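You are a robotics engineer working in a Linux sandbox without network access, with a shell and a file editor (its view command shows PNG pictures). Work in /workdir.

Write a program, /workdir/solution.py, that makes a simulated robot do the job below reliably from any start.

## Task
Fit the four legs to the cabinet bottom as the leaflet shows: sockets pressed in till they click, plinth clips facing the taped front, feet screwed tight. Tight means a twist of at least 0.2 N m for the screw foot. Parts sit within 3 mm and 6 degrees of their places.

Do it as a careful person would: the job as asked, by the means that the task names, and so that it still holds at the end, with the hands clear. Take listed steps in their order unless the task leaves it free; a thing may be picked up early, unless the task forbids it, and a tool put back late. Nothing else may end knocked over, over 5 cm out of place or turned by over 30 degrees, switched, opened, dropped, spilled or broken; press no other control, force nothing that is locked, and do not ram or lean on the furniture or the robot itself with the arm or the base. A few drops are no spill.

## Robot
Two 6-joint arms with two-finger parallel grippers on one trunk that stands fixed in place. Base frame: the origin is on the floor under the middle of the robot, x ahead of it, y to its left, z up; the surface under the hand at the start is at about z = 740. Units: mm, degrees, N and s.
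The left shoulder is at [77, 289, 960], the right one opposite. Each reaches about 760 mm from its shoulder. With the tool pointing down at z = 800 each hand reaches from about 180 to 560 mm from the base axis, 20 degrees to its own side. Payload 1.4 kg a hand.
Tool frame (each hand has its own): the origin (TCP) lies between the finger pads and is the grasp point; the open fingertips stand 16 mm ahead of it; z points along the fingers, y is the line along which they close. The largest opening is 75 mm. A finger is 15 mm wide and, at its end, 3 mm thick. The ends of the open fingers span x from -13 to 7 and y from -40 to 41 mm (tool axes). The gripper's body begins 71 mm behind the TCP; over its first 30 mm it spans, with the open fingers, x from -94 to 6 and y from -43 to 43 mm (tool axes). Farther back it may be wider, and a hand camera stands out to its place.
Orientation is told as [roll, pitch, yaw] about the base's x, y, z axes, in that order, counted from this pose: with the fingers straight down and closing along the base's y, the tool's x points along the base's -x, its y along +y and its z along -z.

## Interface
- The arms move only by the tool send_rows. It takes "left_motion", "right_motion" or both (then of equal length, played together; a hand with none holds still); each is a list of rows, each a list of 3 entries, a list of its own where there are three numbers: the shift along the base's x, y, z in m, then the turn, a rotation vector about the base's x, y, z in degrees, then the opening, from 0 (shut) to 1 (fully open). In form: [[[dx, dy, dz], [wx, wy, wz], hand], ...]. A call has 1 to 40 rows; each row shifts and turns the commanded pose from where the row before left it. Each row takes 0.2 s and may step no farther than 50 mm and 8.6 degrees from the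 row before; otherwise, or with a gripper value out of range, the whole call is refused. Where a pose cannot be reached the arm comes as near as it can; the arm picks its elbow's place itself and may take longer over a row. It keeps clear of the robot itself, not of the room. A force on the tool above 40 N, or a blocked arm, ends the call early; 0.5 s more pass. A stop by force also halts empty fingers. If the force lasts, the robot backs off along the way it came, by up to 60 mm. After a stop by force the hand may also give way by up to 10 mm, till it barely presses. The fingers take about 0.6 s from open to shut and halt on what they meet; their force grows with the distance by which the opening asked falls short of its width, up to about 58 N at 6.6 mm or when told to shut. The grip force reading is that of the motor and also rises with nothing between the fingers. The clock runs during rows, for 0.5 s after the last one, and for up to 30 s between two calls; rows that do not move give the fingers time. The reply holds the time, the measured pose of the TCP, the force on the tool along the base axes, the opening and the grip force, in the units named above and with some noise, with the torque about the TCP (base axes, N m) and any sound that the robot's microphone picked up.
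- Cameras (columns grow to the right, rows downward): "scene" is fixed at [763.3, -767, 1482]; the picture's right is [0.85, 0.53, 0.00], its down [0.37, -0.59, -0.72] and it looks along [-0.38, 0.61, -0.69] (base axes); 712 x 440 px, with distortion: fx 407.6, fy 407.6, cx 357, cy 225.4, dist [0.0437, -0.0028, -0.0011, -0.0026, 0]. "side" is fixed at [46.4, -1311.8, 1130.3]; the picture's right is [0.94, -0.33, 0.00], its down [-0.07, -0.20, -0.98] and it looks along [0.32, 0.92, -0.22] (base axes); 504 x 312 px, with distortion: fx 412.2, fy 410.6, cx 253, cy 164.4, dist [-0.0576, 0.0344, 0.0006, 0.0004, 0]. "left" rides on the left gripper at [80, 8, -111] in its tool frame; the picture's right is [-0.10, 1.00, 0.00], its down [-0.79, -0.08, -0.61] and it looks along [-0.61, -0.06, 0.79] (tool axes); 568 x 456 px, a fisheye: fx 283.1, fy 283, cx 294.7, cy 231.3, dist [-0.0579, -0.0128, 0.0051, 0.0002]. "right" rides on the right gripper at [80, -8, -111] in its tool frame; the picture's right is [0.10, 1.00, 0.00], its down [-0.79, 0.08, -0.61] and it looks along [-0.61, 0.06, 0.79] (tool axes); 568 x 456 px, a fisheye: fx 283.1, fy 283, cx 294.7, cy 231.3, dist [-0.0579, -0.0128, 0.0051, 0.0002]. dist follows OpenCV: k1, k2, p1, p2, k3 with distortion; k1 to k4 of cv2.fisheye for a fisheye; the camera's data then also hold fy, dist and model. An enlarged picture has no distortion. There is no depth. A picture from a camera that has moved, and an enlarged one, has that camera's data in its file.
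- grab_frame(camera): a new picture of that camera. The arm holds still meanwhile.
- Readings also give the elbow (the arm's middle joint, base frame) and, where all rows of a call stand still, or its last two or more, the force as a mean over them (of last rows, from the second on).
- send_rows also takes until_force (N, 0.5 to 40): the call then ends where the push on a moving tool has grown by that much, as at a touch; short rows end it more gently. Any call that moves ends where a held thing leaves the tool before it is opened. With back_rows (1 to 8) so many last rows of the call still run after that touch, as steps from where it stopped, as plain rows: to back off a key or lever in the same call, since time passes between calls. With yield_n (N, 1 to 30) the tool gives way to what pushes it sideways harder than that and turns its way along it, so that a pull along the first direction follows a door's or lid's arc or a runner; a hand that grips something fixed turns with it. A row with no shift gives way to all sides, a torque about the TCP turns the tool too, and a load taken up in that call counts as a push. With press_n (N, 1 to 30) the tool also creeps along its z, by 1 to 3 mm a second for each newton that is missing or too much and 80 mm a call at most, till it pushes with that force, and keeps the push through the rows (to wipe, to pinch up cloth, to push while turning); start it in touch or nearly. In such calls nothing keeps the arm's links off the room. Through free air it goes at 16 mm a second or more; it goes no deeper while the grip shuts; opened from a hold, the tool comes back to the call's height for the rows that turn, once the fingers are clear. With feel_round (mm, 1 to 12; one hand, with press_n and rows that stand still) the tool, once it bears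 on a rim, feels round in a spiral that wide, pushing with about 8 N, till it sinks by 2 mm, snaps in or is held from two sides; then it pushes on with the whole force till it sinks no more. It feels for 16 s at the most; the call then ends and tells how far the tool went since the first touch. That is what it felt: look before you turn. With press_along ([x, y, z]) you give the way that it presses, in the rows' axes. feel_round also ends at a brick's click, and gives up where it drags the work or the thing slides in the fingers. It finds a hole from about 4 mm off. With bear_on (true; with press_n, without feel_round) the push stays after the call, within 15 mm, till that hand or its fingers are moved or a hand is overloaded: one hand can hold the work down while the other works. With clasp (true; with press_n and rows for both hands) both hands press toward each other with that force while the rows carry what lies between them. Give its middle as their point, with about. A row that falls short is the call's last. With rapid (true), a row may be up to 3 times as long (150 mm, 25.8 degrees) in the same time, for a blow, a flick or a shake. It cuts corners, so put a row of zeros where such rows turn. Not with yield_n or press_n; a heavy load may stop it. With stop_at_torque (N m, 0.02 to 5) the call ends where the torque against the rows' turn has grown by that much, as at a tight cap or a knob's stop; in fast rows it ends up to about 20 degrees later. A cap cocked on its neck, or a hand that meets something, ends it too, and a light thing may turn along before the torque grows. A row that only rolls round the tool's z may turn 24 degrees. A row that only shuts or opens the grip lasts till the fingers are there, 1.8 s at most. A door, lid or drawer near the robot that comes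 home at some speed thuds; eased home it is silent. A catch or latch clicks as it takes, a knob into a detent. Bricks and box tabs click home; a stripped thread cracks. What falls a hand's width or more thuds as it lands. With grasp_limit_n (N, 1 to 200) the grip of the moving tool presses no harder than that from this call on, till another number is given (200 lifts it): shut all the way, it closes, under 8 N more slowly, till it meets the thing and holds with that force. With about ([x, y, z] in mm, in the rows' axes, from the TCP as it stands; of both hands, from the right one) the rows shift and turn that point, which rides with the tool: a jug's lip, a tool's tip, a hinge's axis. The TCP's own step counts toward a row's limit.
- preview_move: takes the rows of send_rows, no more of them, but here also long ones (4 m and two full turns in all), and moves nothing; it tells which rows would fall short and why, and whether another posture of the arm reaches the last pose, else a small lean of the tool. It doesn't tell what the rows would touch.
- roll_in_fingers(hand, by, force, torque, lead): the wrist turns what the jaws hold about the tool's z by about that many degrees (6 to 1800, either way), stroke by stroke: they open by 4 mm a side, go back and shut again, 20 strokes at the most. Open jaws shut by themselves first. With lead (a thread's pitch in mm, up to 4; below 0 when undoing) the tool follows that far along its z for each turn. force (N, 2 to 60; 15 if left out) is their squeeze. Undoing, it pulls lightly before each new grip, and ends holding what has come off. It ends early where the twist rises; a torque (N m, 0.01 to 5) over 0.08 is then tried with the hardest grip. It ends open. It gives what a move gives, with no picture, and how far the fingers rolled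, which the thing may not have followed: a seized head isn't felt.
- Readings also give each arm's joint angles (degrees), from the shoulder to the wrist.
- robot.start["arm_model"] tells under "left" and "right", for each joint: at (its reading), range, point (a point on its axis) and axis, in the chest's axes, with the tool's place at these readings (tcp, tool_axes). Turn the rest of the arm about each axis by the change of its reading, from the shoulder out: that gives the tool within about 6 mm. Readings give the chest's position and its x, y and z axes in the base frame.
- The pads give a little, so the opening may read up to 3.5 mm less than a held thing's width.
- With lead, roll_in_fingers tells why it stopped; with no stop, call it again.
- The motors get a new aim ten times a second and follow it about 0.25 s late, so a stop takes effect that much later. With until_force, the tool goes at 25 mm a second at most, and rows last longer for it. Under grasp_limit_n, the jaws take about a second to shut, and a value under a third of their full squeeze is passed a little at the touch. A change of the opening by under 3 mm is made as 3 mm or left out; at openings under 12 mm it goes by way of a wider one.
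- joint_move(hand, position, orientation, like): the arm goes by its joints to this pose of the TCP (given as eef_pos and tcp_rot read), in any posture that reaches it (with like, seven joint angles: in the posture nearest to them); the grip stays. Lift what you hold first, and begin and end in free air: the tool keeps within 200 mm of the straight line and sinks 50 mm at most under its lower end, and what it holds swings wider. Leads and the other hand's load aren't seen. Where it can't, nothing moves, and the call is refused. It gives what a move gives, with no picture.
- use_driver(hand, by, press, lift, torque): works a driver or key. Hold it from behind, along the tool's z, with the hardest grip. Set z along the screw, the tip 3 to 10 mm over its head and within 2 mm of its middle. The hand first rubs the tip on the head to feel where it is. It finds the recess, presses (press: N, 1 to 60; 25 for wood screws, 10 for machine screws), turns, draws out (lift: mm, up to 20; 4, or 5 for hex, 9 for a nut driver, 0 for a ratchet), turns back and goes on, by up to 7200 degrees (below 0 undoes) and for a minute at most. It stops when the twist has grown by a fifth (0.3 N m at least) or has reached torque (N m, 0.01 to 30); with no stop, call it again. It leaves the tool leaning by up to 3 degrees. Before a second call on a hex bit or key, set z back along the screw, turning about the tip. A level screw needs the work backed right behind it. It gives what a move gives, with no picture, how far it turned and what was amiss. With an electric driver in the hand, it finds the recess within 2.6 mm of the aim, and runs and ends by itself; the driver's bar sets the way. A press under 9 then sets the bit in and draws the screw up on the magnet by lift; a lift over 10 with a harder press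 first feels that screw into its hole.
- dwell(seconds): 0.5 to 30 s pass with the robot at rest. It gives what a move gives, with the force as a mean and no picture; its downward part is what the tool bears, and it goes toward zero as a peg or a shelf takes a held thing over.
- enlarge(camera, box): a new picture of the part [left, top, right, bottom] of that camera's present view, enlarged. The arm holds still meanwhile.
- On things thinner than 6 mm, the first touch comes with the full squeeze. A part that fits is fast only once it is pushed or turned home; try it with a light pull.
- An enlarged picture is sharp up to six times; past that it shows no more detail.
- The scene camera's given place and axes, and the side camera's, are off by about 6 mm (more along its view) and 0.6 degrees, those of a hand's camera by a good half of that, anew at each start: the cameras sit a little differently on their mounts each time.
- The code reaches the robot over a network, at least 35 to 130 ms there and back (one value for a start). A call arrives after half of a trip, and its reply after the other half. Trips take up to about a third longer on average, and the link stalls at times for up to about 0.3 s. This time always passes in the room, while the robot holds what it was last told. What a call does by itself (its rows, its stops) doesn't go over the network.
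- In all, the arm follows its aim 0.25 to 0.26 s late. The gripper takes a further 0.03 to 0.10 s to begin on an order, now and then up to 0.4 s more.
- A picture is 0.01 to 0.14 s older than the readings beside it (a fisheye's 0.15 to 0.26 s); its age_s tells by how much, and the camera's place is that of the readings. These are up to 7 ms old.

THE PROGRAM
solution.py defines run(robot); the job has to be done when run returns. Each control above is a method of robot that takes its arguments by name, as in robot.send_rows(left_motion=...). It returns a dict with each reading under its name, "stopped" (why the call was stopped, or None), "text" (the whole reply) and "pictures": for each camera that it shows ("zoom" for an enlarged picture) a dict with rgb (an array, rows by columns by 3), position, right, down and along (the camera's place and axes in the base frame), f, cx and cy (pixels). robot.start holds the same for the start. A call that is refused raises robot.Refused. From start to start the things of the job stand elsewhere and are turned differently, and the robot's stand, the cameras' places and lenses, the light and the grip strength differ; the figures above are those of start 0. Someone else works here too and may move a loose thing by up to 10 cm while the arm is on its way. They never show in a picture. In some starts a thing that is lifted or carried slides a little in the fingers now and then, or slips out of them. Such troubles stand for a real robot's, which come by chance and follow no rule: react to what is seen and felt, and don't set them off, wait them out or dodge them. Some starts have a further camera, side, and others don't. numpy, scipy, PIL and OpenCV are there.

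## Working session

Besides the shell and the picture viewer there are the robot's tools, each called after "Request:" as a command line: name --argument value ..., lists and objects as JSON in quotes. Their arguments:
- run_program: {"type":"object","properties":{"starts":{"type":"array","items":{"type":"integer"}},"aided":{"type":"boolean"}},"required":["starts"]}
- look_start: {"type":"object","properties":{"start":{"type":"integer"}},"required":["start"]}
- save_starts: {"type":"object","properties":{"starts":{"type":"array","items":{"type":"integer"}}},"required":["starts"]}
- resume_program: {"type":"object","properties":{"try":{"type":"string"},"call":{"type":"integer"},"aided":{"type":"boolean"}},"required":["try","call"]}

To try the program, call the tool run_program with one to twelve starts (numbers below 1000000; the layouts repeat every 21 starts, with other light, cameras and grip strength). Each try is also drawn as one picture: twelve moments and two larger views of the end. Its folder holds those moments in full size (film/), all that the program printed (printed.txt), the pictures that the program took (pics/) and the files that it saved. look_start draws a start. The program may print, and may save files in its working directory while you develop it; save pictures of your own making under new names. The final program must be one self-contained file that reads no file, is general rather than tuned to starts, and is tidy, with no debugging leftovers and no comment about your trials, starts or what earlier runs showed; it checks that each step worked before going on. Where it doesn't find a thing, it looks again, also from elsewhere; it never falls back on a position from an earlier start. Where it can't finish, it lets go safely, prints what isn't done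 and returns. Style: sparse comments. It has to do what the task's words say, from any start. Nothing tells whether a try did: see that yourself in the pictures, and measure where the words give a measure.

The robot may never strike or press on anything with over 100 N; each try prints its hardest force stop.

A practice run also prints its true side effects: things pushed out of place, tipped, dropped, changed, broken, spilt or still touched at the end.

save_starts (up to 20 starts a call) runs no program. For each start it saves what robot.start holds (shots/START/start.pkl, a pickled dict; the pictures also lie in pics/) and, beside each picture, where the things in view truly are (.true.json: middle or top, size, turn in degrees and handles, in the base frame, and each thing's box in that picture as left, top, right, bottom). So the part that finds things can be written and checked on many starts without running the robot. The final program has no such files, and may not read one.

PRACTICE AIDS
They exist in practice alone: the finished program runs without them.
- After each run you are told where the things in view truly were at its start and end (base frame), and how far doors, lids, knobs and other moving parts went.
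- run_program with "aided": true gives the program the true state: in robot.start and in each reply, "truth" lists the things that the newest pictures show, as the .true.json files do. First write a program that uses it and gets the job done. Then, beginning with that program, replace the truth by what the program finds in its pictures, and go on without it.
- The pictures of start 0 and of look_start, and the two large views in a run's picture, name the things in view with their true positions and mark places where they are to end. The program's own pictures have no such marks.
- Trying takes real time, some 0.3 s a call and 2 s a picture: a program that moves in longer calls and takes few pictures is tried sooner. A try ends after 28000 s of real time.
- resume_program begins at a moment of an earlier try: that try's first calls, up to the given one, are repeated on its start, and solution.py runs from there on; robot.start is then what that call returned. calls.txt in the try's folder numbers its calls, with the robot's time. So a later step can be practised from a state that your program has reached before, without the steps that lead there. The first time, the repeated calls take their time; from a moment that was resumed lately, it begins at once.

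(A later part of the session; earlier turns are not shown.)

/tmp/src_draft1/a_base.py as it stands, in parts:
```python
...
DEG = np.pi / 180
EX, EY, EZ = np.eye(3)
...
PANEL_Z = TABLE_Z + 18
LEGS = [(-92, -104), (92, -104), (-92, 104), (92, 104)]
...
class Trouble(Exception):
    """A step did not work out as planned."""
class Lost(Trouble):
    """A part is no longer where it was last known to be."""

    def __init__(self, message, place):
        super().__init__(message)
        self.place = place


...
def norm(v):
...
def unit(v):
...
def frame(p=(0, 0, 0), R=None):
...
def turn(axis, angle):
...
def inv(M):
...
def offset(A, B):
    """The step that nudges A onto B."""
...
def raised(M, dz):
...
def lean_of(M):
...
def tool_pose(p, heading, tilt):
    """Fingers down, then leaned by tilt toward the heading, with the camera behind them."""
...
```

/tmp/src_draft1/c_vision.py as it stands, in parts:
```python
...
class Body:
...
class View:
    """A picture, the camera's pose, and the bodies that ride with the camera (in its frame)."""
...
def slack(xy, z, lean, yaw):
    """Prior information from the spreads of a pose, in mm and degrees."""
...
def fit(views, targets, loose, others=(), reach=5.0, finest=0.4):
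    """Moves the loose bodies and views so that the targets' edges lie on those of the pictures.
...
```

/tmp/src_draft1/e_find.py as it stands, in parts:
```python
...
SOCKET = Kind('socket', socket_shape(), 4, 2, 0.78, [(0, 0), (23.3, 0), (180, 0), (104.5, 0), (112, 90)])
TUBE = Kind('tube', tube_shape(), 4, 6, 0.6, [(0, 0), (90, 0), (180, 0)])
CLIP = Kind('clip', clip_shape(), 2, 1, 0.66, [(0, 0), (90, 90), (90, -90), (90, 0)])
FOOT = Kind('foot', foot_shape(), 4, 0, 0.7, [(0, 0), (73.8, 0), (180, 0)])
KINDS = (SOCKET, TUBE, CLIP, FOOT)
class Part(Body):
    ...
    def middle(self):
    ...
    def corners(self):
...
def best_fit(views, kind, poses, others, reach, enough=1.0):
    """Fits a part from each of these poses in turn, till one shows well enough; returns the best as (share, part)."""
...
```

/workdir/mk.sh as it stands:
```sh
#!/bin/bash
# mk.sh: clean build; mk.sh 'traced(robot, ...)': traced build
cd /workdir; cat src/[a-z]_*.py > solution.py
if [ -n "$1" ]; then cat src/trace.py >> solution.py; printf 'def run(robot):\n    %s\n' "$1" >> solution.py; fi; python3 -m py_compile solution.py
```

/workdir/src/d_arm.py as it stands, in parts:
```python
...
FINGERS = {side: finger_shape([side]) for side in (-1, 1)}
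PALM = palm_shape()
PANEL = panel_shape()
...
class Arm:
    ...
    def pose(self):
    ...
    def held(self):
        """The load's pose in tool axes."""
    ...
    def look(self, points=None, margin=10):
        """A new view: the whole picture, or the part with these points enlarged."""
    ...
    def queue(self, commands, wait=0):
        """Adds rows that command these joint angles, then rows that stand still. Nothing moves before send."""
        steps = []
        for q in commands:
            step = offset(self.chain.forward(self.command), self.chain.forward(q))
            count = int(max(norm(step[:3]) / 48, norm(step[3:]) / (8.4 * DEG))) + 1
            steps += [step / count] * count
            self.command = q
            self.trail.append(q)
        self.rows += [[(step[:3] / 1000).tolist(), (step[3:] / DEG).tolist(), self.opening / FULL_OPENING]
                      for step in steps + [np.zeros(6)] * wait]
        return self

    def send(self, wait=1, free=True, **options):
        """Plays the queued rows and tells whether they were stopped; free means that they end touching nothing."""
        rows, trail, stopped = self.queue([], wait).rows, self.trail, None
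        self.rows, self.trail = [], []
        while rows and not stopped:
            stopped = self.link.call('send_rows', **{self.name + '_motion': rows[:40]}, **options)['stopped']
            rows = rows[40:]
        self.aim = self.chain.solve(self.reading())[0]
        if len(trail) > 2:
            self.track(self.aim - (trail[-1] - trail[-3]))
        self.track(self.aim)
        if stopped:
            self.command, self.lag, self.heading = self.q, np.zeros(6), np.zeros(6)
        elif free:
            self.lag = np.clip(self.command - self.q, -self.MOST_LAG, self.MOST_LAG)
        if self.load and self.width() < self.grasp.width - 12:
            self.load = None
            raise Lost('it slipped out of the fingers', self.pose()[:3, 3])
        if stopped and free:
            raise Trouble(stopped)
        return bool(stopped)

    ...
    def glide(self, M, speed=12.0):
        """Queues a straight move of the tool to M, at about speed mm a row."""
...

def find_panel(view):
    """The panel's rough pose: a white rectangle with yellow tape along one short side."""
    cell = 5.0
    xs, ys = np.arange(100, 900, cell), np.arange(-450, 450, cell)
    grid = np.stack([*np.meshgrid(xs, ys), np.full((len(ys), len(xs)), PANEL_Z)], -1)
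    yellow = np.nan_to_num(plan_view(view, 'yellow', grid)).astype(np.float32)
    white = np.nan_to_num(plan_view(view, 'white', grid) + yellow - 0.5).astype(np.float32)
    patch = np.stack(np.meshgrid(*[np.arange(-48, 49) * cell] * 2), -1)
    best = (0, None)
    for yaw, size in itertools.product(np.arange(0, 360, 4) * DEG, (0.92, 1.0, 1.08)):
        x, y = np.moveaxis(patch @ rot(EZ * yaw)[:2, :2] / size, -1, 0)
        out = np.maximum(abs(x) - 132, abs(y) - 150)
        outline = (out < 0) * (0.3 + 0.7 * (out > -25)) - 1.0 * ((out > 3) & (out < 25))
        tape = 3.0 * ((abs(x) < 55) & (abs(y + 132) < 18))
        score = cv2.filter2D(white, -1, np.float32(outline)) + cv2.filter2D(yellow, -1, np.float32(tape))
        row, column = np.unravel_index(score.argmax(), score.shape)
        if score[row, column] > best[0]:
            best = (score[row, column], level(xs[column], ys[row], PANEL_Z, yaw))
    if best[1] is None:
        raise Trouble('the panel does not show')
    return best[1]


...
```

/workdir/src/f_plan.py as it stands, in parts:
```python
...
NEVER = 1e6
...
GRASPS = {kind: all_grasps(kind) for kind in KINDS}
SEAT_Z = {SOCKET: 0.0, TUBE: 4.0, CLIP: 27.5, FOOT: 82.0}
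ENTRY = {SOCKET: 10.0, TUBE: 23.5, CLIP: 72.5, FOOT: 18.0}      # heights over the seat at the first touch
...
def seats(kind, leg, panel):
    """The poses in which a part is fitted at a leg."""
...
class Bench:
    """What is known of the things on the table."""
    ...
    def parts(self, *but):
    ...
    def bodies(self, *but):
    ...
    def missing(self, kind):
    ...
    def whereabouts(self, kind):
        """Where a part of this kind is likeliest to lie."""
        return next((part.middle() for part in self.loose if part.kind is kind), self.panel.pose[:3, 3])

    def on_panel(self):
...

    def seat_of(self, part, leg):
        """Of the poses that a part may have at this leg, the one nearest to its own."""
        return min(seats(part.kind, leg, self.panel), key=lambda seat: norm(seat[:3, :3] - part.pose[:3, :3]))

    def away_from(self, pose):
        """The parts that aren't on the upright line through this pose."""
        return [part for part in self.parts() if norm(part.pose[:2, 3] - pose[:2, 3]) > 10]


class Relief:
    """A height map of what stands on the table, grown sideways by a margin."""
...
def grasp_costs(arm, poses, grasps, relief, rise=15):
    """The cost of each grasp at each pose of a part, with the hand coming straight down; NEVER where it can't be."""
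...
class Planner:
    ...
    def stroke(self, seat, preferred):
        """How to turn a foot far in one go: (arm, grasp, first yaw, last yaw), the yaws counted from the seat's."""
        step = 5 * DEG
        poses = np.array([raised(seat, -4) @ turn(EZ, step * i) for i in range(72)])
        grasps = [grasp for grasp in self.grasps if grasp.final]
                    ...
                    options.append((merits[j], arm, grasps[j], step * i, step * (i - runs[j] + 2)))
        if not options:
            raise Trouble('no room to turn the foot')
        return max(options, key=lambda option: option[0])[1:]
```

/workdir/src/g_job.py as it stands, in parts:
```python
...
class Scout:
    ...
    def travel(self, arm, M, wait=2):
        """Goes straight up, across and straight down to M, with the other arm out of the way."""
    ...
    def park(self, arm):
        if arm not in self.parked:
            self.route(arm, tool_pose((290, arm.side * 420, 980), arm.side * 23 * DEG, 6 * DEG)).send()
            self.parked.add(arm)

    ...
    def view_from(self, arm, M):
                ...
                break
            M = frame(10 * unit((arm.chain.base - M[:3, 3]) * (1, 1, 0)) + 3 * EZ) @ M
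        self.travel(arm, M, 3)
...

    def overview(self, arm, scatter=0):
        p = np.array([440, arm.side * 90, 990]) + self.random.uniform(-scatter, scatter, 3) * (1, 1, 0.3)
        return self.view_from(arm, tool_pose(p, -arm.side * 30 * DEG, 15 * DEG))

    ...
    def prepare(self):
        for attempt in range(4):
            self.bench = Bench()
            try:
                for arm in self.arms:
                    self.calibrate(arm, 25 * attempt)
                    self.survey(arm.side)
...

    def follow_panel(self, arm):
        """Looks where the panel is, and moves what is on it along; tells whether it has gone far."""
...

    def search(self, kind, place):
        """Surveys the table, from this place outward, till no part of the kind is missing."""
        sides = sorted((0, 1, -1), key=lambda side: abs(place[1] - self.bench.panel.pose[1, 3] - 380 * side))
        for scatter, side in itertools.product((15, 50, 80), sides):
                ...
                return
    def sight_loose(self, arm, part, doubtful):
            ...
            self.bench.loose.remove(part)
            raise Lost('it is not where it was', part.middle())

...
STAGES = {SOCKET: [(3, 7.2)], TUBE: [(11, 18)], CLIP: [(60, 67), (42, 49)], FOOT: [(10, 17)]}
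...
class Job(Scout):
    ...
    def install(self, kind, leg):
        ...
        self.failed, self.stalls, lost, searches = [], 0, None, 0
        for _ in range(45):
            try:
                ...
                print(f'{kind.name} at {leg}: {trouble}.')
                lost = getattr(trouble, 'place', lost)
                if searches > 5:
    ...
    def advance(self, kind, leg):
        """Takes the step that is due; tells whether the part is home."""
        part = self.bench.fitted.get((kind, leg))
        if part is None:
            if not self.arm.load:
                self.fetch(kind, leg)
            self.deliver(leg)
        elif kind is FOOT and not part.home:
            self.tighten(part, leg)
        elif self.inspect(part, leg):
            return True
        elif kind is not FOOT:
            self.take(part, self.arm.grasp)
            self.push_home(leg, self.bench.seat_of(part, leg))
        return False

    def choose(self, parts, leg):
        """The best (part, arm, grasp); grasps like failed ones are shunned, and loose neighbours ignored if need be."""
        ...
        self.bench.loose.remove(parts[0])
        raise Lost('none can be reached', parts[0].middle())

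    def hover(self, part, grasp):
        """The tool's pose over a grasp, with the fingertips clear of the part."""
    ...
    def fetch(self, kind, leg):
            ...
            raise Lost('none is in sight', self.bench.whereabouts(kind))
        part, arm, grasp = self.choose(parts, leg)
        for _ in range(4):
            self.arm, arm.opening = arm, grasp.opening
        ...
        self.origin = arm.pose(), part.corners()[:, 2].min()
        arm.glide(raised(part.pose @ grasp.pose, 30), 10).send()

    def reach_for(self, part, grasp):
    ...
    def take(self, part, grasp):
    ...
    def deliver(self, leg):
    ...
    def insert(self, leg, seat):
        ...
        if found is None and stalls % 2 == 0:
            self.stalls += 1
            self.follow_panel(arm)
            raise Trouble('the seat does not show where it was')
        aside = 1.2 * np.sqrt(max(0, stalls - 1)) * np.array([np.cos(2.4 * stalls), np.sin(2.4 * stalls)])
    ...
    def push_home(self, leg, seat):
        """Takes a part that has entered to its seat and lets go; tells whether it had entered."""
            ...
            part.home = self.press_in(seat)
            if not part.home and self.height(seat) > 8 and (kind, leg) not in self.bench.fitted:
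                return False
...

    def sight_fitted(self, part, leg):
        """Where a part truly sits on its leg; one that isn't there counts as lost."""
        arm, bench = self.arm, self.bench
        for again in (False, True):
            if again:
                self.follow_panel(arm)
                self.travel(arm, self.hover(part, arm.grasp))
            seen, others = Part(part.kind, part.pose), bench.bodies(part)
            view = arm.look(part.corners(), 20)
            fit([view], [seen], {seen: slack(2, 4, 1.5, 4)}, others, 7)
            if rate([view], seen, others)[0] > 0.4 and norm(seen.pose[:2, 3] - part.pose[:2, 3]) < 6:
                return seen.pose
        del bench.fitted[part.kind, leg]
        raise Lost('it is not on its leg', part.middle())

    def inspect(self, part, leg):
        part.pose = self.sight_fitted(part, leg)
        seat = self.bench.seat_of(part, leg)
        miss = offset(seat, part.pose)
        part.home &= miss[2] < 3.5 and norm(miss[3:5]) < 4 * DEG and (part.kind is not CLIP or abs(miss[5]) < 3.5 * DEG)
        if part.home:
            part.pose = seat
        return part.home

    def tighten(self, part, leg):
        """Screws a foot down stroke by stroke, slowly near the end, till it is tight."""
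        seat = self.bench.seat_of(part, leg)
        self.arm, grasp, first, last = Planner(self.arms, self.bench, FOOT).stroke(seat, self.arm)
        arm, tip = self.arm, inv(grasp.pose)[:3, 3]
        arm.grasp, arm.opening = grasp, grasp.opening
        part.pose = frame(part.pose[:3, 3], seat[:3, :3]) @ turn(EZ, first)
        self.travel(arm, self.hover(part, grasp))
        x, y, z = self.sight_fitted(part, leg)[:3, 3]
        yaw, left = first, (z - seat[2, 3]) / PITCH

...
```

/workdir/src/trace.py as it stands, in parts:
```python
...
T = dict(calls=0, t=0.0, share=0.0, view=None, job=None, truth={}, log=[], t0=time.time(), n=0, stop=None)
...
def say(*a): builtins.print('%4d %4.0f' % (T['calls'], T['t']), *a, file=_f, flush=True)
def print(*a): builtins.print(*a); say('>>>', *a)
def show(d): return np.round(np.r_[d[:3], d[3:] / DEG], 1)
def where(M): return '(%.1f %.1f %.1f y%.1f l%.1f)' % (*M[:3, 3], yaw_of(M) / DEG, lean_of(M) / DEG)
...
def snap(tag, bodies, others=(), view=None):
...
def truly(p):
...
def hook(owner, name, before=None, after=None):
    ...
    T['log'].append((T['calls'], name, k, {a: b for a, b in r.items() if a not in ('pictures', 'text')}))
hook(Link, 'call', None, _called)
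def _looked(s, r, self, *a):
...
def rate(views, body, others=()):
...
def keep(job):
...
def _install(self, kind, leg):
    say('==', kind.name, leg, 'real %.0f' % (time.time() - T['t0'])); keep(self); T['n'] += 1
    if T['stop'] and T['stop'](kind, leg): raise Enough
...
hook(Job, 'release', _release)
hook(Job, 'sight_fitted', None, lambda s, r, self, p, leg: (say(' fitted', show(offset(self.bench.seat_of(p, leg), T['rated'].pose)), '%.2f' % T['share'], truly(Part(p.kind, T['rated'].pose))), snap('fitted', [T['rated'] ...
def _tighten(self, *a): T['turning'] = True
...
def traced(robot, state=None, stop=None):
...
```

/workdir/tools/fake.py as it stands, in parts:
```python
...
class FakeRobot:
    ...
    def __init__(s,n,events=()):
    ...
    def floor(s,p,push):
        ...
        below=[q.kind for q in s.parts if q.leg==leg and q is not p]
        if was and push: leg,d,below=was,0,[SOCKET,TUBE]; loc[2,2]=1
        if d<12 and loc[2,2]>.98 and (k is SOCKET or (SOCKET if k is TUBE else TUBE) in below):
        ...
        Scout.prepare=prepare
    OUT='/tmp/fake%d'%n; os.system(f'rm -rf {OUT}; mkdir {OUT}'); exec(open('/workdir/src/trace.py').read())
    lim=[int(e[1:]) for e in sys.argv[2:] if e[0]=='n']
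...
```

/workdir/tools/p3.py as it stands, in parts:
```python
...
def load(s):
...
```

```bash
cd /workdir && python3 - <<'E'
def edit(p,pairs):
    s=open(p).read()
    for a,b in pairs:
        assert s.count(a)==1,(s.count(a),a); s=s.replace(a,b)
    open(p,'w').write(s)
edit('src/a_base.py',[('''    def __init__(self, message, place):
        super().__init__(message)
        self.place = place''','''    def __init__(self, message, pose):
        super().__init__(message)
        self.pose = pose''')])
edit('src/d_arm.py',[('''            self.load = None
            raise Lost('it slipped out of the fingers', self.pose()[:3, 3])''','''            pose, self.load = self.pose() @ self.held(), None
            raise Lost('it slipped out of the fingers', pose)''')])
edit('src/f_plan.py',[("next((part.middle() for part in self.loose if part.kind is kind), self.panel.pose[:3, 3])","next((part for part in self.loose if part.kind is kind), self.panel).pose"),
('''    def seat_of(self, part, leg):
        """Of the poses that a part may have at this leg, the one nearest to its own."""
        return min(seats(part.kind, leg, self.panel), key=lambda seat: norm(seat[:3, :3] - part.pose[:3, :3]))
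''','''    def seat_of(self, part, leg):
        """Of the poses that a part may have at this leg, the one nearest to its own."""
        return min(seats(part.kind, leg, self.panel), key=lambda seat: norm(seat[:3, :3] - part.pose[:3, :3]))

    def miss(self, part, leg):
        """How far a part is from its seat: sideways, upward, in lean and in yaw."""
        step = offset(self.seat_of(part, leg), part.pose)
        return np.array([norm(step[:2]), step[2], lean_of(part.pose) / DEG, abs(step[5]) / DEG])
''')])
s=open('src/g_job.py').read()
a=s.index("    def sight_fitted(self, part, leg):"); b=s.index("    def tighten(self")
s=s[:a]+'''    def sight_fitted(self, part, leg):
        """Corrects the pose of a part that should be on its leg."""
        arm, bench, kind = self.arm, self.bench, part.kind
        for again in (False, True):
            if again:
                self.follow_panel(arm)
                self.travel(arm, self.hover(part, arm.grasp))
            seen, others = Part(kind, part.pose), bench.bodies(part)
            view = arm.look(part.corners(), 30)
            fit([view], [seen], {seen: slack(2, 4, 1.5, 4)}, others, 7)
            share = rate([view], seen, others)[0]
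            if share < 0.55:
                poses = [raised(bench.seat_of(part, leg), ENTRY[kind] * height) @ turn(EZ, spin * DEG)
                         for height in (0, 0.5, 1) for spin in range(0, 360, 45 if kind is CLIP else 360)]
                share, seen = best_fit([view], kind, [seen.pose] + poses, others, 10)
            if share > 0.45 and norm(seen.pose[:2, 3] - part.pose[:2, 3]) < (25 if again and share > 0.65 else 6):
                part.pose = seen.pose
                return
        del bench.fitted[kind, leg]
        raise Lost('it is not on its leg', part.pose)

    def has_entered(self, part, leg):
        return (self.bench.miss(part, leg) < (7, STAGES[part.kind][-1][1] + 2, 9, 15)).all()

    def inspect(self, part, leg):
        """Tells whether a part is seen to be home, as it was felt to be."""
        self.sight_fitted(part, leg)
        part.home &= (self.bench.miss(part, leg) < (6, 3.5, 4.5, 3.5 if part.kind is CLIP else 30)).all()
        if part.home:
            part.pose = self.bench.seat_of(part, leg)
        return part.home

'''+s[b:]
open('src/g_job.py','w').write(s)
edit('src/g_job.py',[
('''    def search(self, kind, place):
        """Surveys the table, from this place outward, till no part of the kind is missing."""
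        sides = sorted((0, 1, -1), key=lambda side: abs(place[1] -''','''    def search(self, kind, pose):
        """Surveys the table, from this pose outward, till no part of the kind is missing."""
        sides = sorted((0, 1, -1), key=lambda side: abs(pose[1, 3] -'''),
("raise Lost('it is not where it was', part.middle())","raise Lost('it is not where it was', part.pose)"),
("raise Lost('none can be reached', parts[0].middle())","raise Lost('none can be reached', parts[0].pose)"),
("getattr(trouble, 'place', lost)","getattr(trouble, 'pose', lost)"),
("for _ in range(45):","for _ in range(60):"),
('''        part = self.bench.fitted.get((kind, leg))
        if part is None:
            if not self.arm.load:
                self.fetch(kind, leg)
            self.deliver(leg)
        elif kind is FOOT and not part.home:
            self.tighten(part, leg)
        elif self.inspect(part, leg):
            return True
        elif kind is not FOOT:
            self.take(part, self.arm.grasp)
            self.push_home(leg, self.bench.seat_of(part, leg))
        return False
''','''        bench, part = self.bench, self.bench.fitted.get((kind, leg))
        if self.arm.load:
            try:
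                self.deliver(leg)
            except Lost as slip:
                part = Part(kind, slip.pose)
                if bench.miss(part, leg)[0] > 40:
                    raise
                # It may have fallen onto its leg.
                bench.fitted[kind, leg] = Part(kind, bench.seat_of(part, leg))
        elif part is None:
            self.fetch(kind, leg)
        elif self.inspect(part, leg):
            return True
        elif kind is FOOT and self.has_entered(part, leg):
            self.tighten(part, leg)
        else:
            bench.loose.append(bench.fitted.pop((kind, leg)))
        return False
'''),
('''        part, arm, grasp = self.choose(parts, leg)
        for _''','''        part, arm, grasp = self.choose([part for part in self.bench.on_panel() if part in parts] or parts, leg)
        for _'''),
('''        arm.glide(raised(part.pose @ grasp.pose, 30), 10).send()
''','''        if not (self.has_entered(part, leg) and self.push_home(leg, self.bench.seat_of(part, leg))):
            arm.glide(raised(part.pose @ grasp.pose, 30), 10).send()
'''),
("if not part.home and self.height(seat) > 8 and (kind, leg) not in self.bench.fitted:","if not part.home and self.height(seat) > 8:"),
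('''        x, y, z = self.sight_fitted(part, leg)[:3, 3]
''','''        self.sight_fitted(part, leg)
        x, y, z = part.pose[:3, 3]
'''),
])
edit('tools/fake.py',[("if was and push: leg,d,below=was,0,[SOCKET,TUBE]; loc[2,2]=1","if was and (push or p.pose[2,3]<PANEL_Z+SEAT_Z[k]+ENTRY[k]): leg,d,below=was,0,[SOCKET,TUBE]; loc[2,2]=1")])
edit('src/trace.py',[("say(' fitted', show(offset(self.bench.seat_of(p, leg), T['rated'].pose)), '%.2f' % T['share'], truly(Part(p.kind, T['rated'].pose))), snap('fitted', [T['rated']], self.bench.bodies(p))","say(' fitted', show(offset(self.bench.seat_of(p, leg), p.pose)), share(p, self.bench.bodies(p)), truly(p)), snap('fitted', [p], self.bench.bodies(p))")])
E
(timeout 550 python3 tools/fake.py 0 quick > /tmp/f0.txt 2>&1 &  timeout 550 python3 tools/fake.py 7 quick 1:slip 2:move 3:slide 6:panel 8:slip 13:slip 16:move > /tmp/f7.txt 2>&1; wait); tail -n 40 /tmp/f0.txt /tmp/f7.txt | cut -c1-200; grep -c TRACE /tmp/fake[07]/dev.txt
```

```text
==> /tmp/f0.txt <==
  !! t498 force [11.6  4.8  5.7 -1.6  3.7  0. ]
  !! t508 reach right 4.300910430264196 [ 14.8  58.7  28.6  88.8  54.  -88.7]
  !! t627 force [86.8 11.2 25.5 -6.  24.1 10.9]
All four legs are fitted.
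BAD foot (-92, -104) [ -92. -104.   82.] -74.9357197620093 0.9439689318383829
BAD foot (-92, 104) [-92. 104.  82.] -74.81752487679117 10.913922079526957
END 0 sim 933 calls 290 pics 54 cpu 116

==> /tmp/f7.txt <==
  !! t56 drop socket 10 mm
  ** moved socket
socket at (-92, 104): it is not where it was.
  ** panel moved
tube at (92, 104): the panel does not show.
  !! t198 other arm
tube at (-92, 104): the seat does not show where it was.
  !! t209 force [-21.7   7.5   0.   -2.1  -5.8   0. ]
  ** slip
  !! t362 drop foot 60 mm
foot at (92, 104): it slipped out of the fingers.
foot at (92, 104): the seat does not show where it was.
  !! t415 drop foot 59 mm
foot at (92, 104): it is not on its leg.
  !! t548 reach right 51.75775849189364 [ 32.2  11.8  65.5  97.1  85.9 -11.2]
  !! t613 drop foot 57 mm
foot at (92, 104): it is not on its leg.
  !! t810 drop foot 57 mm
  ** moved tube
foot at (92, 104): it is not on its leg.
foot at (92, 104): none can be reached.
foot at (92, 104): none can be reached.
foot at (92, 104): none can be reached.
Giving up: the foot at (92, 104) could not be fitted.
Not done: foot at (-92, -104), foot at (92, -104), foot at (-92, 104), foot at (92, 104)
BAD tube None [191.7 169.7 -17.9] -151.243596523676 0
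BAD foot None [96.  82.9  2. ] 35.201698409532376 0
BAD foot None [96.3 83.7  1.9] 109.73180374628545 0
BAD foot None [159.1  94.5  -0. ] 139.56620156177408 0
BAD foot None [96.2 83.1  2. ] 124.18798394333638 0
END 7 sim 1293 calls 739 pics 311 cpu 308
/tmp/fake0/dev.txt:0
/tmp/fake7/dev.txt:0
```

```bash
cd /workdir && awk '$2>=440 && $2<=700' /tmp/fake0/dev.txt | cut -c1-150 | grep -v squeeze | head -70; echo; awk '$2>=35 && $2<=75 || $2>=150 && $2<=262' /tmp/fake7/dev.txt | cut -c1-170
```

```text
 208  443    turn 23 [ -0.1 130.4] F[0 0 0] T0.00 w55.8
 209  446    turn 14 [  -1.2 -107.4] F[0 0 0] T0.00 w55.8
 210  449    turn 9 [ -0.2 -23. ] F[0 0 0] T0.00 w55.8
 211  455    turn 23 [  0.  130.4] F[0 0 0] T0.00 w55.9
 213  465    turn 44 [  -1.4 -130.4] F[0 0 0] T0.00 w55.9
 214  471    turn 23 [ -0.1 130.4] F[0 0 0] T0.00 w55.9
 215  475    ! torque 
 215  475    turn 44 [ -0.5 -50.8] F[0 0 0] T0.86 w55.9
 216  476    turn 1 [0. 0.] F[0 0 0] T0.94 w55.9
 216  476  release None F[0 0 0] T0.94 w55.9
 217  480  tight True 0.0
 218  480  fitted [ 0.4 -0.  -0.3  0.1  0.1 -1. ] 0.96 
 218  480 == foot (-92, 104) real 74
 218  480  choose (487.2 -304.9 749.3 y2.6 l0.5) r(485 -304 789 h-12 t25 r0 room135) w57 cpu 0.5
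 221  486  loose [ 0.4 -0.  -0.5  0.   0.2  0.2] 0.95 
 221  486  choose (487.6 -304.9 748.8 y2.8 l0.6) r(485 -305 789 h-12 t24 r0 room136) w57 cpu 0.2
 223  490  reach True [-0.1  0.2  0.   0.1 -0.1  0.1]
 225  493  dest (True, '(531.6 -95.8 840.0 y52.0 l0.0)', 'r(529 -97 880 h37 t25 r-0 room54)') cpu 0.0
 227  496  load False [-0.   0.  -0.2  0.3  0.   0.4] 0.90 
 227  496  seat [ 0.1  0.1 -0.2  0.   0.   0. ] 0.83 [ 0.2 -0.  -0.2 -0.1 -0.   0.3]
 228  497 >>>   !! t498 force [11.6  4.8  5.7 -1.6  3.7  0. ]
 229  499  sink True [-0.   0.1 22.   0.   0.   0. ] -> [ 0.2  0.1 15.4 -0.2  0.1 -1.9] calls 1 F[0 0 0] T0.00 w55.8
 230  501  release (-92.4 103.9 96.7 y-162.3 l0.1) F[0 0 0] T0.00 w55.8
 232  505  fitted [ 0.4 -0.2 14.5 -0.   0.2  2.9] 0.96 
 232  505  stroke r(532 -98 879 h97 t35 r0 room10) span 150
 232  505 >>>   !! t508 reach right 4.300910430264196 [ 14.8  58.7  28.6  88.8  54.  -88.7]
 234  509  fitted [-0.2  0.5 14.7 -0.1  0.1  3.3] 0.91 
 236  512  reach True [-0.1 -0.1  0.  -0.  -0.   0.1]
 238  518    turn 20 [  -1.7 -150.2] F[0 0 0] T0.00 w55.8
 239  525    turn 26 [ -0.  150.1] F[0 0 0] T0.00 w55.8
 240  530    turn 20 [  -1.7 -150.1] F[0 0 0] T0.00 w55.8
 241  536    turn 26 [ -0.  150.1] F[0 0 0] T0.00 w55.9
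 242  541    turn 20 [  -1.7 -150.1] F[0 0 0] T0.00 w55.9
 243  548    turn 26 [ -0.  150.1] F[0 0 0] T0.00 w55.8
 244  553    turn 20 [  -1.6 -150.1] F[0 0 0] T0.00 w55.8
 245  559    turn 26 [ -0.  150.1] F[0 0 0] T0.00 w55.8
 246  564    turn 20 [  -1.7 -150.1] F[0 0 0] T0.00 w55.8
 247  571    turn 26 [ -0.  150.1] F[0 0 0] T0.00 w55.9
 248  575    turn 20 [  -1.7 -150.1] F[0 0 0] T0.00 w55.9
 249  582    turn 26 [ -0.  150.1] F[0 0 0] T0.00 w55.9
 250  587    turn 20 [  -1.7 -150.1] F[0 0 0] T0.00 w55.9
 251  593    turn 26 [  0.1 150.1] F[0 0 0] T0.00 w55.8
 252  596    turn 11 [ -0.9 -83.6] F[0 0 0] T0.00 w55.8
 253  602    turn 23 [ -0.7 -66.5] F[0 0 0] T0.00 w55.8
 254  608    turn 26 [ -0.  150.1] F[0 0 0] T0.00 w55.9
 256  620    turn 51 [  -1.7 -150.1] F[0 0 0] T0.00 w55.9
 257  627    turn 26 [  0.3 150.1] F[0 0 0] T0.00 w55.9
 257  627 >>>   !! t627 force [86.8 11.2 25.5 -6.  24.1 10.9]
 258  628    ! torque 
 258  628    turn 51 [ 0. -2.] F[0 0 0] T10.91 w55.9
 259  629    turn 1 [-0.  0.] F[0 0 0] T3.41 w55.9
 259  629  release None F[0 0 0] T3.41 w55.9
 260  632  tight True 0.0
 261  632  fitted [-0.   0.4 -0.4 -0.1 -0.1 -2.1] 0.88 
 261  632 == foot (92, -104) real 88
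 261  632  choose (499.2 -484.0 739.6 y-8.5 l0.5) r(497 -483 779 h-39 t30 r0 room106) w57 cpu 0.3
 263  638  loose [ 0.5 -0.6 -0.5  0.  -0.  -0.1] 0.96 
 263  638  choose (499.7 -484.6 739.2 y-8.6 l0.5) r(498 -483 779 h-39 t30 r0 room106) w57 cpu 0.1
 265  641  reach True [ 0.1  0.1  0.  -0.  -0.  -0. ]
 267  644  dest (True, '(378.4 135.8 840.0 y97.0 l0.0)', 'r(377 133 880 h67 t30 r-0 room69)') cpu 0.0
 269  650  load False [ 0.1  0.  -0.4 -0.7  0.2 -1.2] 0.88 
 269  650  seat [ 0.3  0.9 -0.8  0.   0.   0. ] 0.91 [ 0.4  0.9 -0.8 -0.  -0.1 -0.2]
 271  653  sink True [ 0.  -0.1 22.  -0.1  0.  -0. ] -> [-0.  -0.7 16.1 -0.2  0.  -1.6] calls 1 F[0 0 0] T0.00 w55.8
 272  655  release (91.7 -104.2 96.8 y-117.2 l0.2) F[0 0 0] T0.00 w55.8
 274  658  fitted [ 0.3  0.2 14.6 -0.1  0.2  0.5] 0.96 
 274  658  stroke l(376 134 881 h47 t-0 r0 room49) span 190
 277  665  fitted [ 0.3  0.2 14.2 -0.1  0.  -6.5] 0.94 
 279  669  reach True [ 0.2  0.3 -0.  -0.  -0.   0.1]
 281  676    turn 25 [ -2.1 169.1] F[0 0 0] T0.00 w55.8
 282  683    turn 31 [   0.1 -169.2] F[0 0 0] T0.00 w55.7

  16   35  squeeze True F[0 0 0] T0.00 w36.8
  17   37  dest (True, '(652.1 -93.3 758.0 y92.0 l0.0)', 'r(651 -95 779 h62 t50 r-0 room13)') cpu 0.0
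  19   40  load False [ 0.2 -0.  -0.3 -0.   0.1  0.1] 0.88 
  19   40  seat [ 0.  -0.1  0.   0.   0.  -0. ] 0.93 [ 0.  -0.1 -0.  -0.  -0.  -0. ]
  22   44  sink True [-0.  -0.  14.   0.1 -0.   0. ] -> [ 0.2 -1.2  5.3 -0.1  0.1 -0.2] calls 2 F[0 0 0] T0.00 w36.8
  23   46    ! None snap
  23   46  press True [ 0.2 -0.9  0.1  0.   0.1 -0.2] F[0 0 0] T0.00 w36.8
  23   46  release (93.0 104.1 0.1 y179.8 l0.1) F[0 0 0] T0.00 w36.8
  25   49  fitted [ 0.3 -0.8  0.1  0.  -0.  -0.1] 0.95 
  25   49 == socket (-92, 104) real 15
  25   49  choose (539.2 268.7 760.3 y94.6 l0.8) l(537 268 782 h5 t40 r1 room114) w38 cpu 0.1
  26   54 >>>   !! t56 drop socket 10 mm
  26   54 >>>   ** moved socket
  28   58  loose [-1.6  2.6 -0.  -2.2  2.7  8.8] 0.08 
  28   58 >>> socket at (-92, 104): it is not where it was.
  38   73 survey (1, 15) s(629 371 l0) c(435 354 l1) s(637 276 l0) c(443 261 l1) t(331 -247 l0) t(393 -251 l0) t(456 -328 l0) f(353 -395 l0) t(704 -258 l90) f(521 -333 l1
  38   73  choose (517.1 315.6 750.5 y129.0 l0.8) l(515 314 773 h39 t40 r1 room100) w38 cpu 0.1
  83  151  loose [-0.1 -0.   0.3  0.  -0.1  0. ] 0.92 
  83  151  choose (455.4 -328.1 749.4 y71.4 l0.2) r(454 -328 809 h-4 t45 r-0 room70) w32 cpu 0.1
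  84  153  reach True [-0.   0.1 -0.1  0.   0.1 -0. ]
  84  153 >>>   ** panel moved
  85  155  squeeze True F[0 0 0] T0.00 w30.7
  86  156  dest (True, '(652.1 -93.3 762.0 y92.0 l0.0)', 'r(650 -94 822 h17 t45 r-0 room35)') cpu 0.0
  88  159  load False [ 0.3 -0.1  0.   0.1  0.5 -0.1] 0.89 
  88  159  seat False 0.07 [-1.7 -2.4 -0.3 -0.  -0.1  2.4]
  96  168 panel [0. 0. 0. 0. 0. 0.] 0.00
  96  168 >>> tube at (92, 104): the panel does not show.
  96  168  dest (True, '(652.1 -93.3 762.0 y92.0 l0.0)', 'r(650 -94 822 h17 t45 r0 room37)') cpu 0.0
  98  170  load False [0.  0.  0.  0.1 0.1 0.1] 0.88 
  98  170  seat False 0.05 [-0.2 -2.3 -0.3 -0.  -0.   2.1]
 100  174  sink True [ 0.  -0.2 27.5 -0.  -0.  -0.1] -> [-0.1  0.4 11.1  0.   0.   0.2] calls 1 F[0 0 0] T0.00 w30.7
 102  177  release (91.9 104.0 0.2 y-180.0 l0.0) F[0 0 0] T0.00 w30.7
 104  180  fitted [ 2.1  0.9 -3.9  0.6 -1.4  0.5] 0.95 
 104  180 == tube (-92, 104) real 55
 104  180  choose (330.5 -247.1 739.7 y13.5 l0.3) l(329 -245 800 h-46 t45 r-0 room60) w32 cpu 0.8
 107  190  loose [-0.1  0.1  0.3 -0.1 -0.1 -0. ] 0.94 
 107  190  choose (330.5 -247.0 740.0 y13.5 l0.4) l(329 -245 800 h-46 t45 r-0 room60) w32 cpu 0.2
 109  194  reach True [ 0.   0.   0.1 -0.   0.  -0. ]
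 110  195  squeeze True F[0 0 0] T0.00 w30.7
 111  197  dest (True, '(645.7 90.6 762.0 y32.0 l0.0)', 'l(644 92 822 h-28 t45 r-0 room56)') cpu 0.0
 111  197 >>>   !! t198 other arm
 113  202  load False [-0.  -0.2  0.1  0.5 -1.  -0.2] 0.85 
 113  202  seat False 0.03 [ 2.3  1.2  0.1 -0.   0.  -0.2]
 115  205 panel [-25.   29.4   0.    0.    0.    5.7] 0.93
 115  205 >>> tube at (-92, 104): the seat does not show where it was.
 115  205  dest (True, '(610.8 129.5 762.0 y37.7 l0.0)', 'l(610 130 822 h-22 t44 r1 room97)') cpu 0.0
 117  208  load False [-0.  -0.   0.  -0.  -0.2 -0.1] 0.80 
 117  208  seat [-0.1  0.6  0.   0.   0.  -0.1] 0.96 [-0.2  0.6  0.  -0.   0.1 -0.1]
 118  209 >>>   !! t209 force [-21.7   7.5   0.   -2.1  -5.8   0. ]
 119  211  sink True [ 0.1  0.1 27.5 -0.  -0.1  0.1] -> [ 0.3  1.  15.8 -1.  -0.9 -0.9] calls 1 F[0 0 0] T0.00 w30.7
 121  214  release (-90.4 102.9 4.2 y119.0 l1.4) F[0 0 0] T0.00 w30.7
 123  218  fitted [-0.3 -0.8  0.2 -0.1 -0.3 -0.2] 0.91 
 123  218 == tube (92, -104) real 67
 123  218  choose (393.1 -251.3 749.3 y-30.1 l0.2) r(391 -252 810 h30 t15 r-0 room107) w32 cpu 0.7
 126  225  loose [-0.4 -0.2  1.  -0.   0.1 -0.1] 0.95 
 126  225  choose (392.7 -251.5 750.2 y-30.2 l0.3) r(390 -253 811 h30 t15 r-0 room107) w32 cpu 0.2
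 127  227  reach True [-0.1  0.3  0.   0.1  0.   0.1]
 128  229  squeeze True F[0 0 0] T0.00 w30.7
 129  230  dest (True, '(429.3 -80.7 762.0 y-22.3 l0.0)', 'r(427 -82 823 h38 t15 r0 room92)') cpu 0.0
 131  233  load False [-0.1 -0.   0.4 -0.1 -0.3  0.1] 0.81 
 131  233  seat [-0.1  0.6  0.2  0.   0.   0. ] 0.95 [-0.1  0.6  0.2  0.   0.1  0. ]
 133  236  sink True [ 0.  -0.1 27.6 -0.1  0.  -0. ] -> [-0.1 -0.2 11.2  0.3 -0.1  0.2] calls 1 F[0 0 0] T0.00 w30.7
 135  239  release (91.3 -104.2 4.6 y60.0 l0.3) F[0 0 0] T0.00 w30.7
 137  242  fitted [-0.4  0.2  1.5  0.2 -0.2 -3.9] 0.86 
 137  242 == tube (-92, -104) real 72
 137  242  choose (656.5 -257.2 757.8 y14.5 l89.7) r(698 -258 761 h-1 t45 r0 room26) w32 cpu 0.6
 139  246  loose [ 0.1 -0.1 -0.1 59.4 -1.4  0.3] 0.96 
 139  246  choose (656.5 -257.3 757.7 y73.8 l89.5) r(698 -258 761 h-1 t46 r-0 room27) w32 cpu 0.6
 141  250  reach True [ 0.3  0.1  1.   0.  -0.2  0. ]
 142  251  squeeze True F[0 0 0] T0.00 w30.7
 143  252  dest (False, '(507.9 21.4 774.0 y157.8 l90.0)', 'r(513 63 778 h83 t45 r0 room42)') cpu 0.5
 145  257  load False [-0.1 -0.1  0.  -0.4  0.4  0.3] 0.93 
 147  260  release (0.4 -12.9 15.9 y-119.8 l90.0) F[0 0 0] T0.00 w30.7
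```

View /tmp/fake7/s0096_panel.jpg

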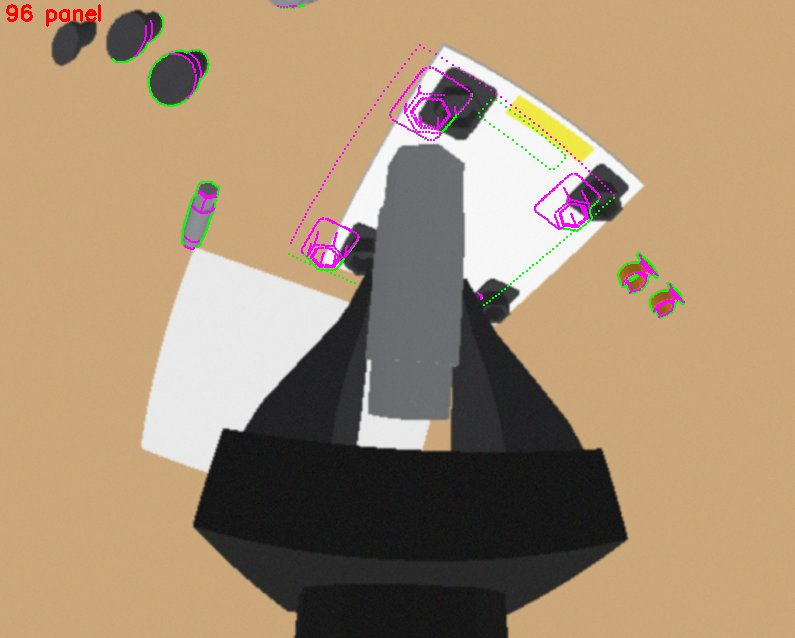

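```bash
cd /workdir && cat >> tools/dev.py <<'E'
def views(d):
    out={}
    with open(d+'/views.pkl','rb') as f:
        try:
            while True: v=pickle.load(f); out[v['call']]=v
        except EOFError: return out
KN={k.name:k for k in KINDS}
def unpack(v):
    """(view, bench, load)"""
    f,c,m,d=v['cam']; back=inv(v['camera']); load=v['load'] and Part(KN[v['load'][0]],v['load'][1])
    V=View(dict(rgb=cv2.imdecode(v['png'],1),f=f[0],fy=f[1],cx=c[0],cy=c[1],model=m,dist=d),v['pose'],v['gain'],[Body(FINGERS[s],back@frame((0,s*v['width']/2,0))) for s in(-1,1)]+[Body(PALM,back)]+([load] if load else []))
    b=v['bench']; B=Bench(); B.panel=Body(PANEL,b['panel']); B.leaflet=b['leaflet']; B.loose=[Part(KN[k],M) for k,M in b['loose']]
    for k,l,M,h in b['fitted']: p=B.fitted[KN[k],l]=Part(KN[k],M); p.home=h
    return V,B,load
def show(d): return np.round(np.r_[d[:3], d[3:] / DEG], 1)
E
cat > /tmp/t.py <<'E'
exec(open('/workdir/tools/dev.py').read())
W=views('/tmp/fake7')
for c in [c for c in W if 88<c<=96]:
    V,B,L=unpack(W[c]); p=find_panel(V); seen=Body(PANEL,p); fit([V], [seen], {seen: slack(12, 1, 0.2, 5)}, (), 25, 2.5); print(c,show(offset(B.panel.pose,p)),show(offset(B.panel.pose,seen.pose)),rate([V],seen))
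E
python3 /tmp/t.py
```

```text
90 [345. -95.   0.   0.   0.  92.] [ 344.3 -105.1   -0.    -0.1    0.    86.7] (np.float64(0.0007418322807166663), np.float64(-7.341447213558742))
92 [345. -95.   0.   0.   0.  92.] [ 347.  -111.1    0.1   -0.1    0.1   80.7] (np.float64(0.004712655070336964), np.float64(1.9582007593762671))
94 [ 350. -125.    0.    0.    0.  176.] [ 359.8 -118.1    0.    -0.     0.1  176.9] (np.float64(0.028791140552081824), np.float64(-10.915050416175172))
96 [345. -90.   0.   0.   0.  92.] [ 347.6 -106.6    0.4   -0.1    0.1   83.5] (np.float64(0.0032232386607143), np.float64(7.588415697429516))
```

```bash
cd /workdir && cat > tools/ed.py <<'E'
def edit(p,*pairs):
    p='/workdir/'+p; s=open(p).read()
    for a,b in pairs:
        assert s.count(a)==1,(s.count(a),a); s=s.replace(a,b)
    open(p,'w').write(s)
def between(p,a,b,new):
    p='/workdir/'+p; s=open(p).read(); i=s.index(a); j=s.index(b,i+1); open(p,'w').write(s[:i]+new+s[j:])
E
cat > /tmp/e.py <<'E'
exec(open('/workdir/tools/ed.py').read())
edit('src/d_arm.py',
('''def find_panel(view):
    """The panel's rough pose: a white rectangle with yellow tape along one short side."""''','''def find_panel(view, near=(450, 0), within=220):
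    """The panel's rough pose: a white rectangle with yellow tape along one short side."""'''),
('''    best = (0, None)
    for yaw, size''','''    best, allowed = (0, None), np.hypot(xs - near[0], ys[:, None] - near[1]) < within
    for yaw, size'''),
("score = cv2.filter2D(white, -1, np.float32(outline)) + cv2.filter2D(yellow, -1, np.float32(tape))","score = allowed * (cv2.filter2D(white, -1, np.float32(outline)) + cv2.filter2D(yellow, -1, np.float32(tape)))"),
('''        for q in commands:
            step =''','''        for q in commands:
            q = np.clip(q, *self.chain.limits.T)
            step ='''))
edit('src/g_job.py',
("tool_pose((290, arm.side * 420, 980), arm.side * 23 * DEG, 6 * DEG)","tool_pose((270, arm.side * 470, 980), arm.side * 35 * DEG, 6 * DEG)"),
("M = frame(10 * unit((arm.chain.base - M[:3, 3]) * (1, 1, 0)) + 3 * EZ) @ M","M = frame(10 * unit((380, arm.side * 280, 980) - M[:3, 3])) @ M"),
('''        p = np.array([440, arm.side * 90, 990]) + self.random.uniform(-scatter, scatter, 3) * (1, 1, 0.3)
''','''        x, y = self.bench.panel.pose[:2, 3] if self.bench.panel else (440, 0)
        p = np.array([max(x, 400), y + arm.side * 90, 990]) + self.random.uniform(-scatter, scatter, 3) * (1, 1, 0.3)
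'''),
('''        for attempt in range(4):
            view = self.overview(arm, 25 * attempt)
            for rough in (False, True):
                seen = Body(PANEL, find_panel(view) if rough else bench.panel.pose)''','''        for attempt, viewer in enumerate([arm, *self.arms, *self.arms]):
            view = self.overview(viewer, 20 * attempt)
            for rough in (False, True):
                seen = Body(PANEL, find_panel(view, bench.panel.pose[:2, 3], 140) if rough else bench.panel.pose)'''),
('''            self.stalls += 1
            self.follow_panel(arm)
            raise''','''            self.stalls += not self.follow_panel(arm)
            raise'''),
("        part.home &= (self.bench.miss(part, leg) < (6,","        part.home &= (abs(self.bench.miss(part, leg)) < (6,"),
)
between('src/f_plan.py',"        for arm in self.arms:\n            free, runs","        if not options:\n            raise Trouble('no room",'''        leans = np.array([1 + grasp.pose[2, 2] for grasp in grasps])
        for arm in self.arms:
            costs = grasp_costs(arm, poses, grasps, relief, 30)
            for most, bonus in ((2.6, 10), (NEVER, 0)):
                runs = np.zeros(len(grasps))
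                for i in range(144):
                    runs = (runs + 1) * (costs[i % 72] < most)
                    merits = np.minimum(runs, 40) + bonus + 4 * (arm is preferred) - 8 * leans
                    j = np.where(runs > 4, merits, -NEVER).argmax()
                    if runs[j] > 4:
                        options.append((merits[j], arm, grasps[j], step * i, step * (i - min(runs[j], 46) + 2)))
''')
E
python3 /tmp/e.py; (timeout 550 python3 tools/fake.py 17 quick > /tmp/f0.txt 2>&1 &  timeout 550 python3 tools/fake.py 7 quick 1:slip 2:move 3:slide 6:panel 8:slip 13:slip 16:move > /tmp/f7.txt 2>&1; wait); tail -n 40 /tmp/f0.txt /tmp/f7.txt | cut -c1-200; grep -h stroke /tmp/fake{17,7}/dev.txt
```

```text
==> /tmp/f0.txt <==
  !! t185 force [-14.5   4.7   0.   -1.1  -3.8   0. ]
  !! t235 force [12.8 15.6  0.  -4.4  3.6  0. ]
  !! t1037 force [-9.4 -7.7 -0.1  2.1 -2.7  0.9]
All four legs are fitted.
BAD foot (92, 104) [ 92. 104.  82.] 166.83719241900815 0.9950615532451359
END 17 sim 1047 calls 344 pics 56 cpu 91

==> /tmp/f7.txt <==
  !! t58 drop socket 10 mm
  ** moved socket
socket at (-92, 104): it is not where it was.
  ** panel moved
tube at (92, 104): the seat does not show where it was.
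  !! t170 force [12.4  6.1  2.2 -1.8  3.7  0. ]
  !! t200 force [-16.7   6.9   0.   -2.1  -4.6   0. ]
  !! t201 misses tube [ 0.1 -3.1] 119.8169171109994
  ** slip
  !! t353 drop foot 60 mm
foot at (92, 104): it slipped out of the fingers.
  !! t793 drop foot 8 mm
  ** moved foot
foot at (92, -104): it is not where it was.
foot at (-92, -104): none can be reached.
foot at (-92, -104): none can be reached.
foot at (-92, -104): none can be reached.
foot at (-92, -104): none can be reached.
foot at (-92, -104): none can be reached.
foot at (-92, -104): none can be reached.
foot at (-92, -104): none can be reached.
Giving up: the foot at (-92, -104) could not be fitted.
Not done: foot at (-92, -104)
BAD foot (92, 104) [ 92. 104.  82.] -165.14891221128968 1.1499637416767203
BAD foot None [159.7  94.2  -0. ] 139.56620156177408 0
BAD foot (-92, 104) [-92. 104.  82.] -177.86801685415458 1.952684358721849
END 7 sim 1106 calls 428 pics 108 cpu 141
 197  378  stroke l(645 98 879 h13 t55 r0 room47) span 55
 269  585  stroke r(640 -87 879 h58 t55 r0 room45) span 65
 332  772  stroke l(438 103 881 h58 t-0 r0 room37) span 190
 371  921  stroke r(434 -81 881 h118 t-0 r0 room37) span 190
 218  406  stroke r(634 -54 879 h48 t55 r0 room48) span 45
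 309  654  stroke l(609 129 879 h38 t55 r0 room47) span 105
 369  830  stroke r(430 -83 881 h118 t5 r0 room34) span 190
```

```bash
cd /workdir && cat > /tmp/t.py <<'E'
exec(open('/workdir/tools/p3.py').read().split("if __name__")[0])
for s in (0,1,7,17,18,19):
    arms,B=load(s); B.loose=[]
    for k in KINDS:
        for l in LEGS[:k.count]: B.fitted[k,l]=Part(k,seats(k,l,B.panel)[0])
    for l in LEGS:
        seat=B.fitted[FOOT,l].pose; step=5*DEG
        poses = np.array([raised(seat, -4) @ turn(EZ, step * i) for i in range(72)]); grasps=[g for g in GRASPS[FOOT] if g.final]; relief=Relief(B,B.away_from(seat),9); out=[]
        C={a:grasp_costs(a,poses,grasps,relief,30) for a in arms}
        for most in (2.3,2.6,3,3.5,4,NEVER):
            best=(0,)
            for a in arms:
                runs=np.zeros(len(grasps))
                for i in range(144):
                    runs=(runs+1)*(C[a][i%72]<most); m=np.minimum(runs,40)-8*np.array([1+g.pose[2,2] for g in grasps]); j=m.argmax()
                    if m[j]>best[0]: best=(m[j],a.name[0],runs[j]*5,np.arccos(-grasps[j].pose[2,2])/DEG)
            out.append('%s%3d t%2.0f'%best[1:] if best[0] else '   none ')
        print(s,seat[:2,3].round(),' | '.join(out))
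E
python3 /tmp/t.py
```

```text
0 [561. 110.] l110 t40 | l120 t45 | l130 t45 | l130 t45 | l130 t40 | l140 t45
0 [378. 136.] l200 t 0 | l200 t 0 | l200 t 0 | l200 t 0 | l200 t 0 | l200 t 0
0 [532. -96.] r140 t40 | r145 t40 | r150 t40 | r150 t35 | r155 t40 | r160 t35
0 [349. -70.] r200 t 0 | r200 t 0 | r200 t 0 | r200 t 0 | r200 t 0 | r200 t 0
1 [376.  57.] l200 t 0 | l200 t 0 | l200 t 0 | l200 t 0 | l200 t 0 | l200 t 0
1 [ 357. -126.] r200 t 0 | r200 t 0 | r200 t 0 | r200 t 0 | r200 t 0 | r200 t 0
1 [583.  36.] l100 t50 | l110 t50 | l120 t55 | l125 t55 | l125 t50 | l135 t55
1 [ 564. -147.] r125 t40 | r135 t45 | r140 t45 | r145 t50 | r145 t45 | r150 t45
7 [438.  83.] l200 t 0 | l200 t 0 | l200 t 0 | l200 t 0 | l200 t 0 | l200 t 0
7 [ 444. -101.] r200 t 5 | r200 t 5 | r200 t 5 | r200 t 5 | r200 t 5 | r200 t 0
7 [646.  91.] l 55 t50 | l 80 t55 | l 95 t60 | l105 t60 | l110 t60 | l115 t60
7 [652. -93.]    none  | r 50 t55 | r 80 t60 | r 90 t60 | r 90 t60 | r100 t60
17 [439. 106.] l200 t 0 | l200 t 0 | l200 t 0 | l200 t 0 | l200 t 0 | l200 t 0
17 [433. -78.] r200 t 5 | r200 t 0 | r200 t 0 | r200 t 0 | r200 t 0 | r200 t 0
17 [647.  98.] l 35 t50 | l 65 t55 | l 85 t60 | l 95 t60 | l100 t60 | l110 t60
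17 [641. -86.] r 50 t50 | r 75 t55 | r 90 t55 | r100 t60 | r105 t60 | r115 t60
18 [424.  31.] l200 t 5 | l200 t 5 | l200 t 5 | l200 t 5 | l200 t 5 | l200 t 5
18 [ 418. -153.] r200 t 0 | r200 t 0 | r200 t 0 | r200 t 0 | r200 t 0 | r200 t 0
18 [632.  23.]    none  | l 40 t55 | l 70 t60 | l 80 t60 | l 90 t60 | l 95 t60
18 [ 626. -161.] r 95 t50 | r105 t50 | r115 t55 | r125 t60 | r125 t55 | r135 t60
19 [510. 105.] l150 t35 | l155 t35 | l160 t35 | l160 t25 | l160 t25 | l165 t25
19 [326.  92.] l200 t 0 | l200 t 0 | l200 t 0 | l200 t 0 | l200 t 0 | l200 t 0
19 [ 524. -102.] r145 t40 | r145 t30 | r155 t40 | r155 t30 | r155 t30 | r155 t25
19 [ 340. -115.] r200 t 0 | r200 t 0 | r200 t 0 | r200 t 0 | r200 t 0 | r200 t 0
```

```bash
cd /workdir && cat > /tmp/e.py <<'E'
exec(open('/workdir/tools/ed.py').read())
edit('src/f_plan.py',("((2.6, 10), (NEVER, 0))","((3.5, 10), (NEVER, 0))"))
edit('src/trace.py',("hook(Link, 'call', None, _called)","""def _calling(self, name, **k):
    if T.get('since') and T['t'] - T['since'] > T.get('patience', 420): T['since'] = None; print('OUT OF PATIENCE'); raise Enough
hook(Link, 'call', _calling, _called)"""),("keep(self); T['n'] += 1","keep(self); T['n'] += 1; T['since'] = T['t']"))
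E
python3 /tmp/e.py; ./mk.sh 'traced(robot)'
```

```text
(no output)
```

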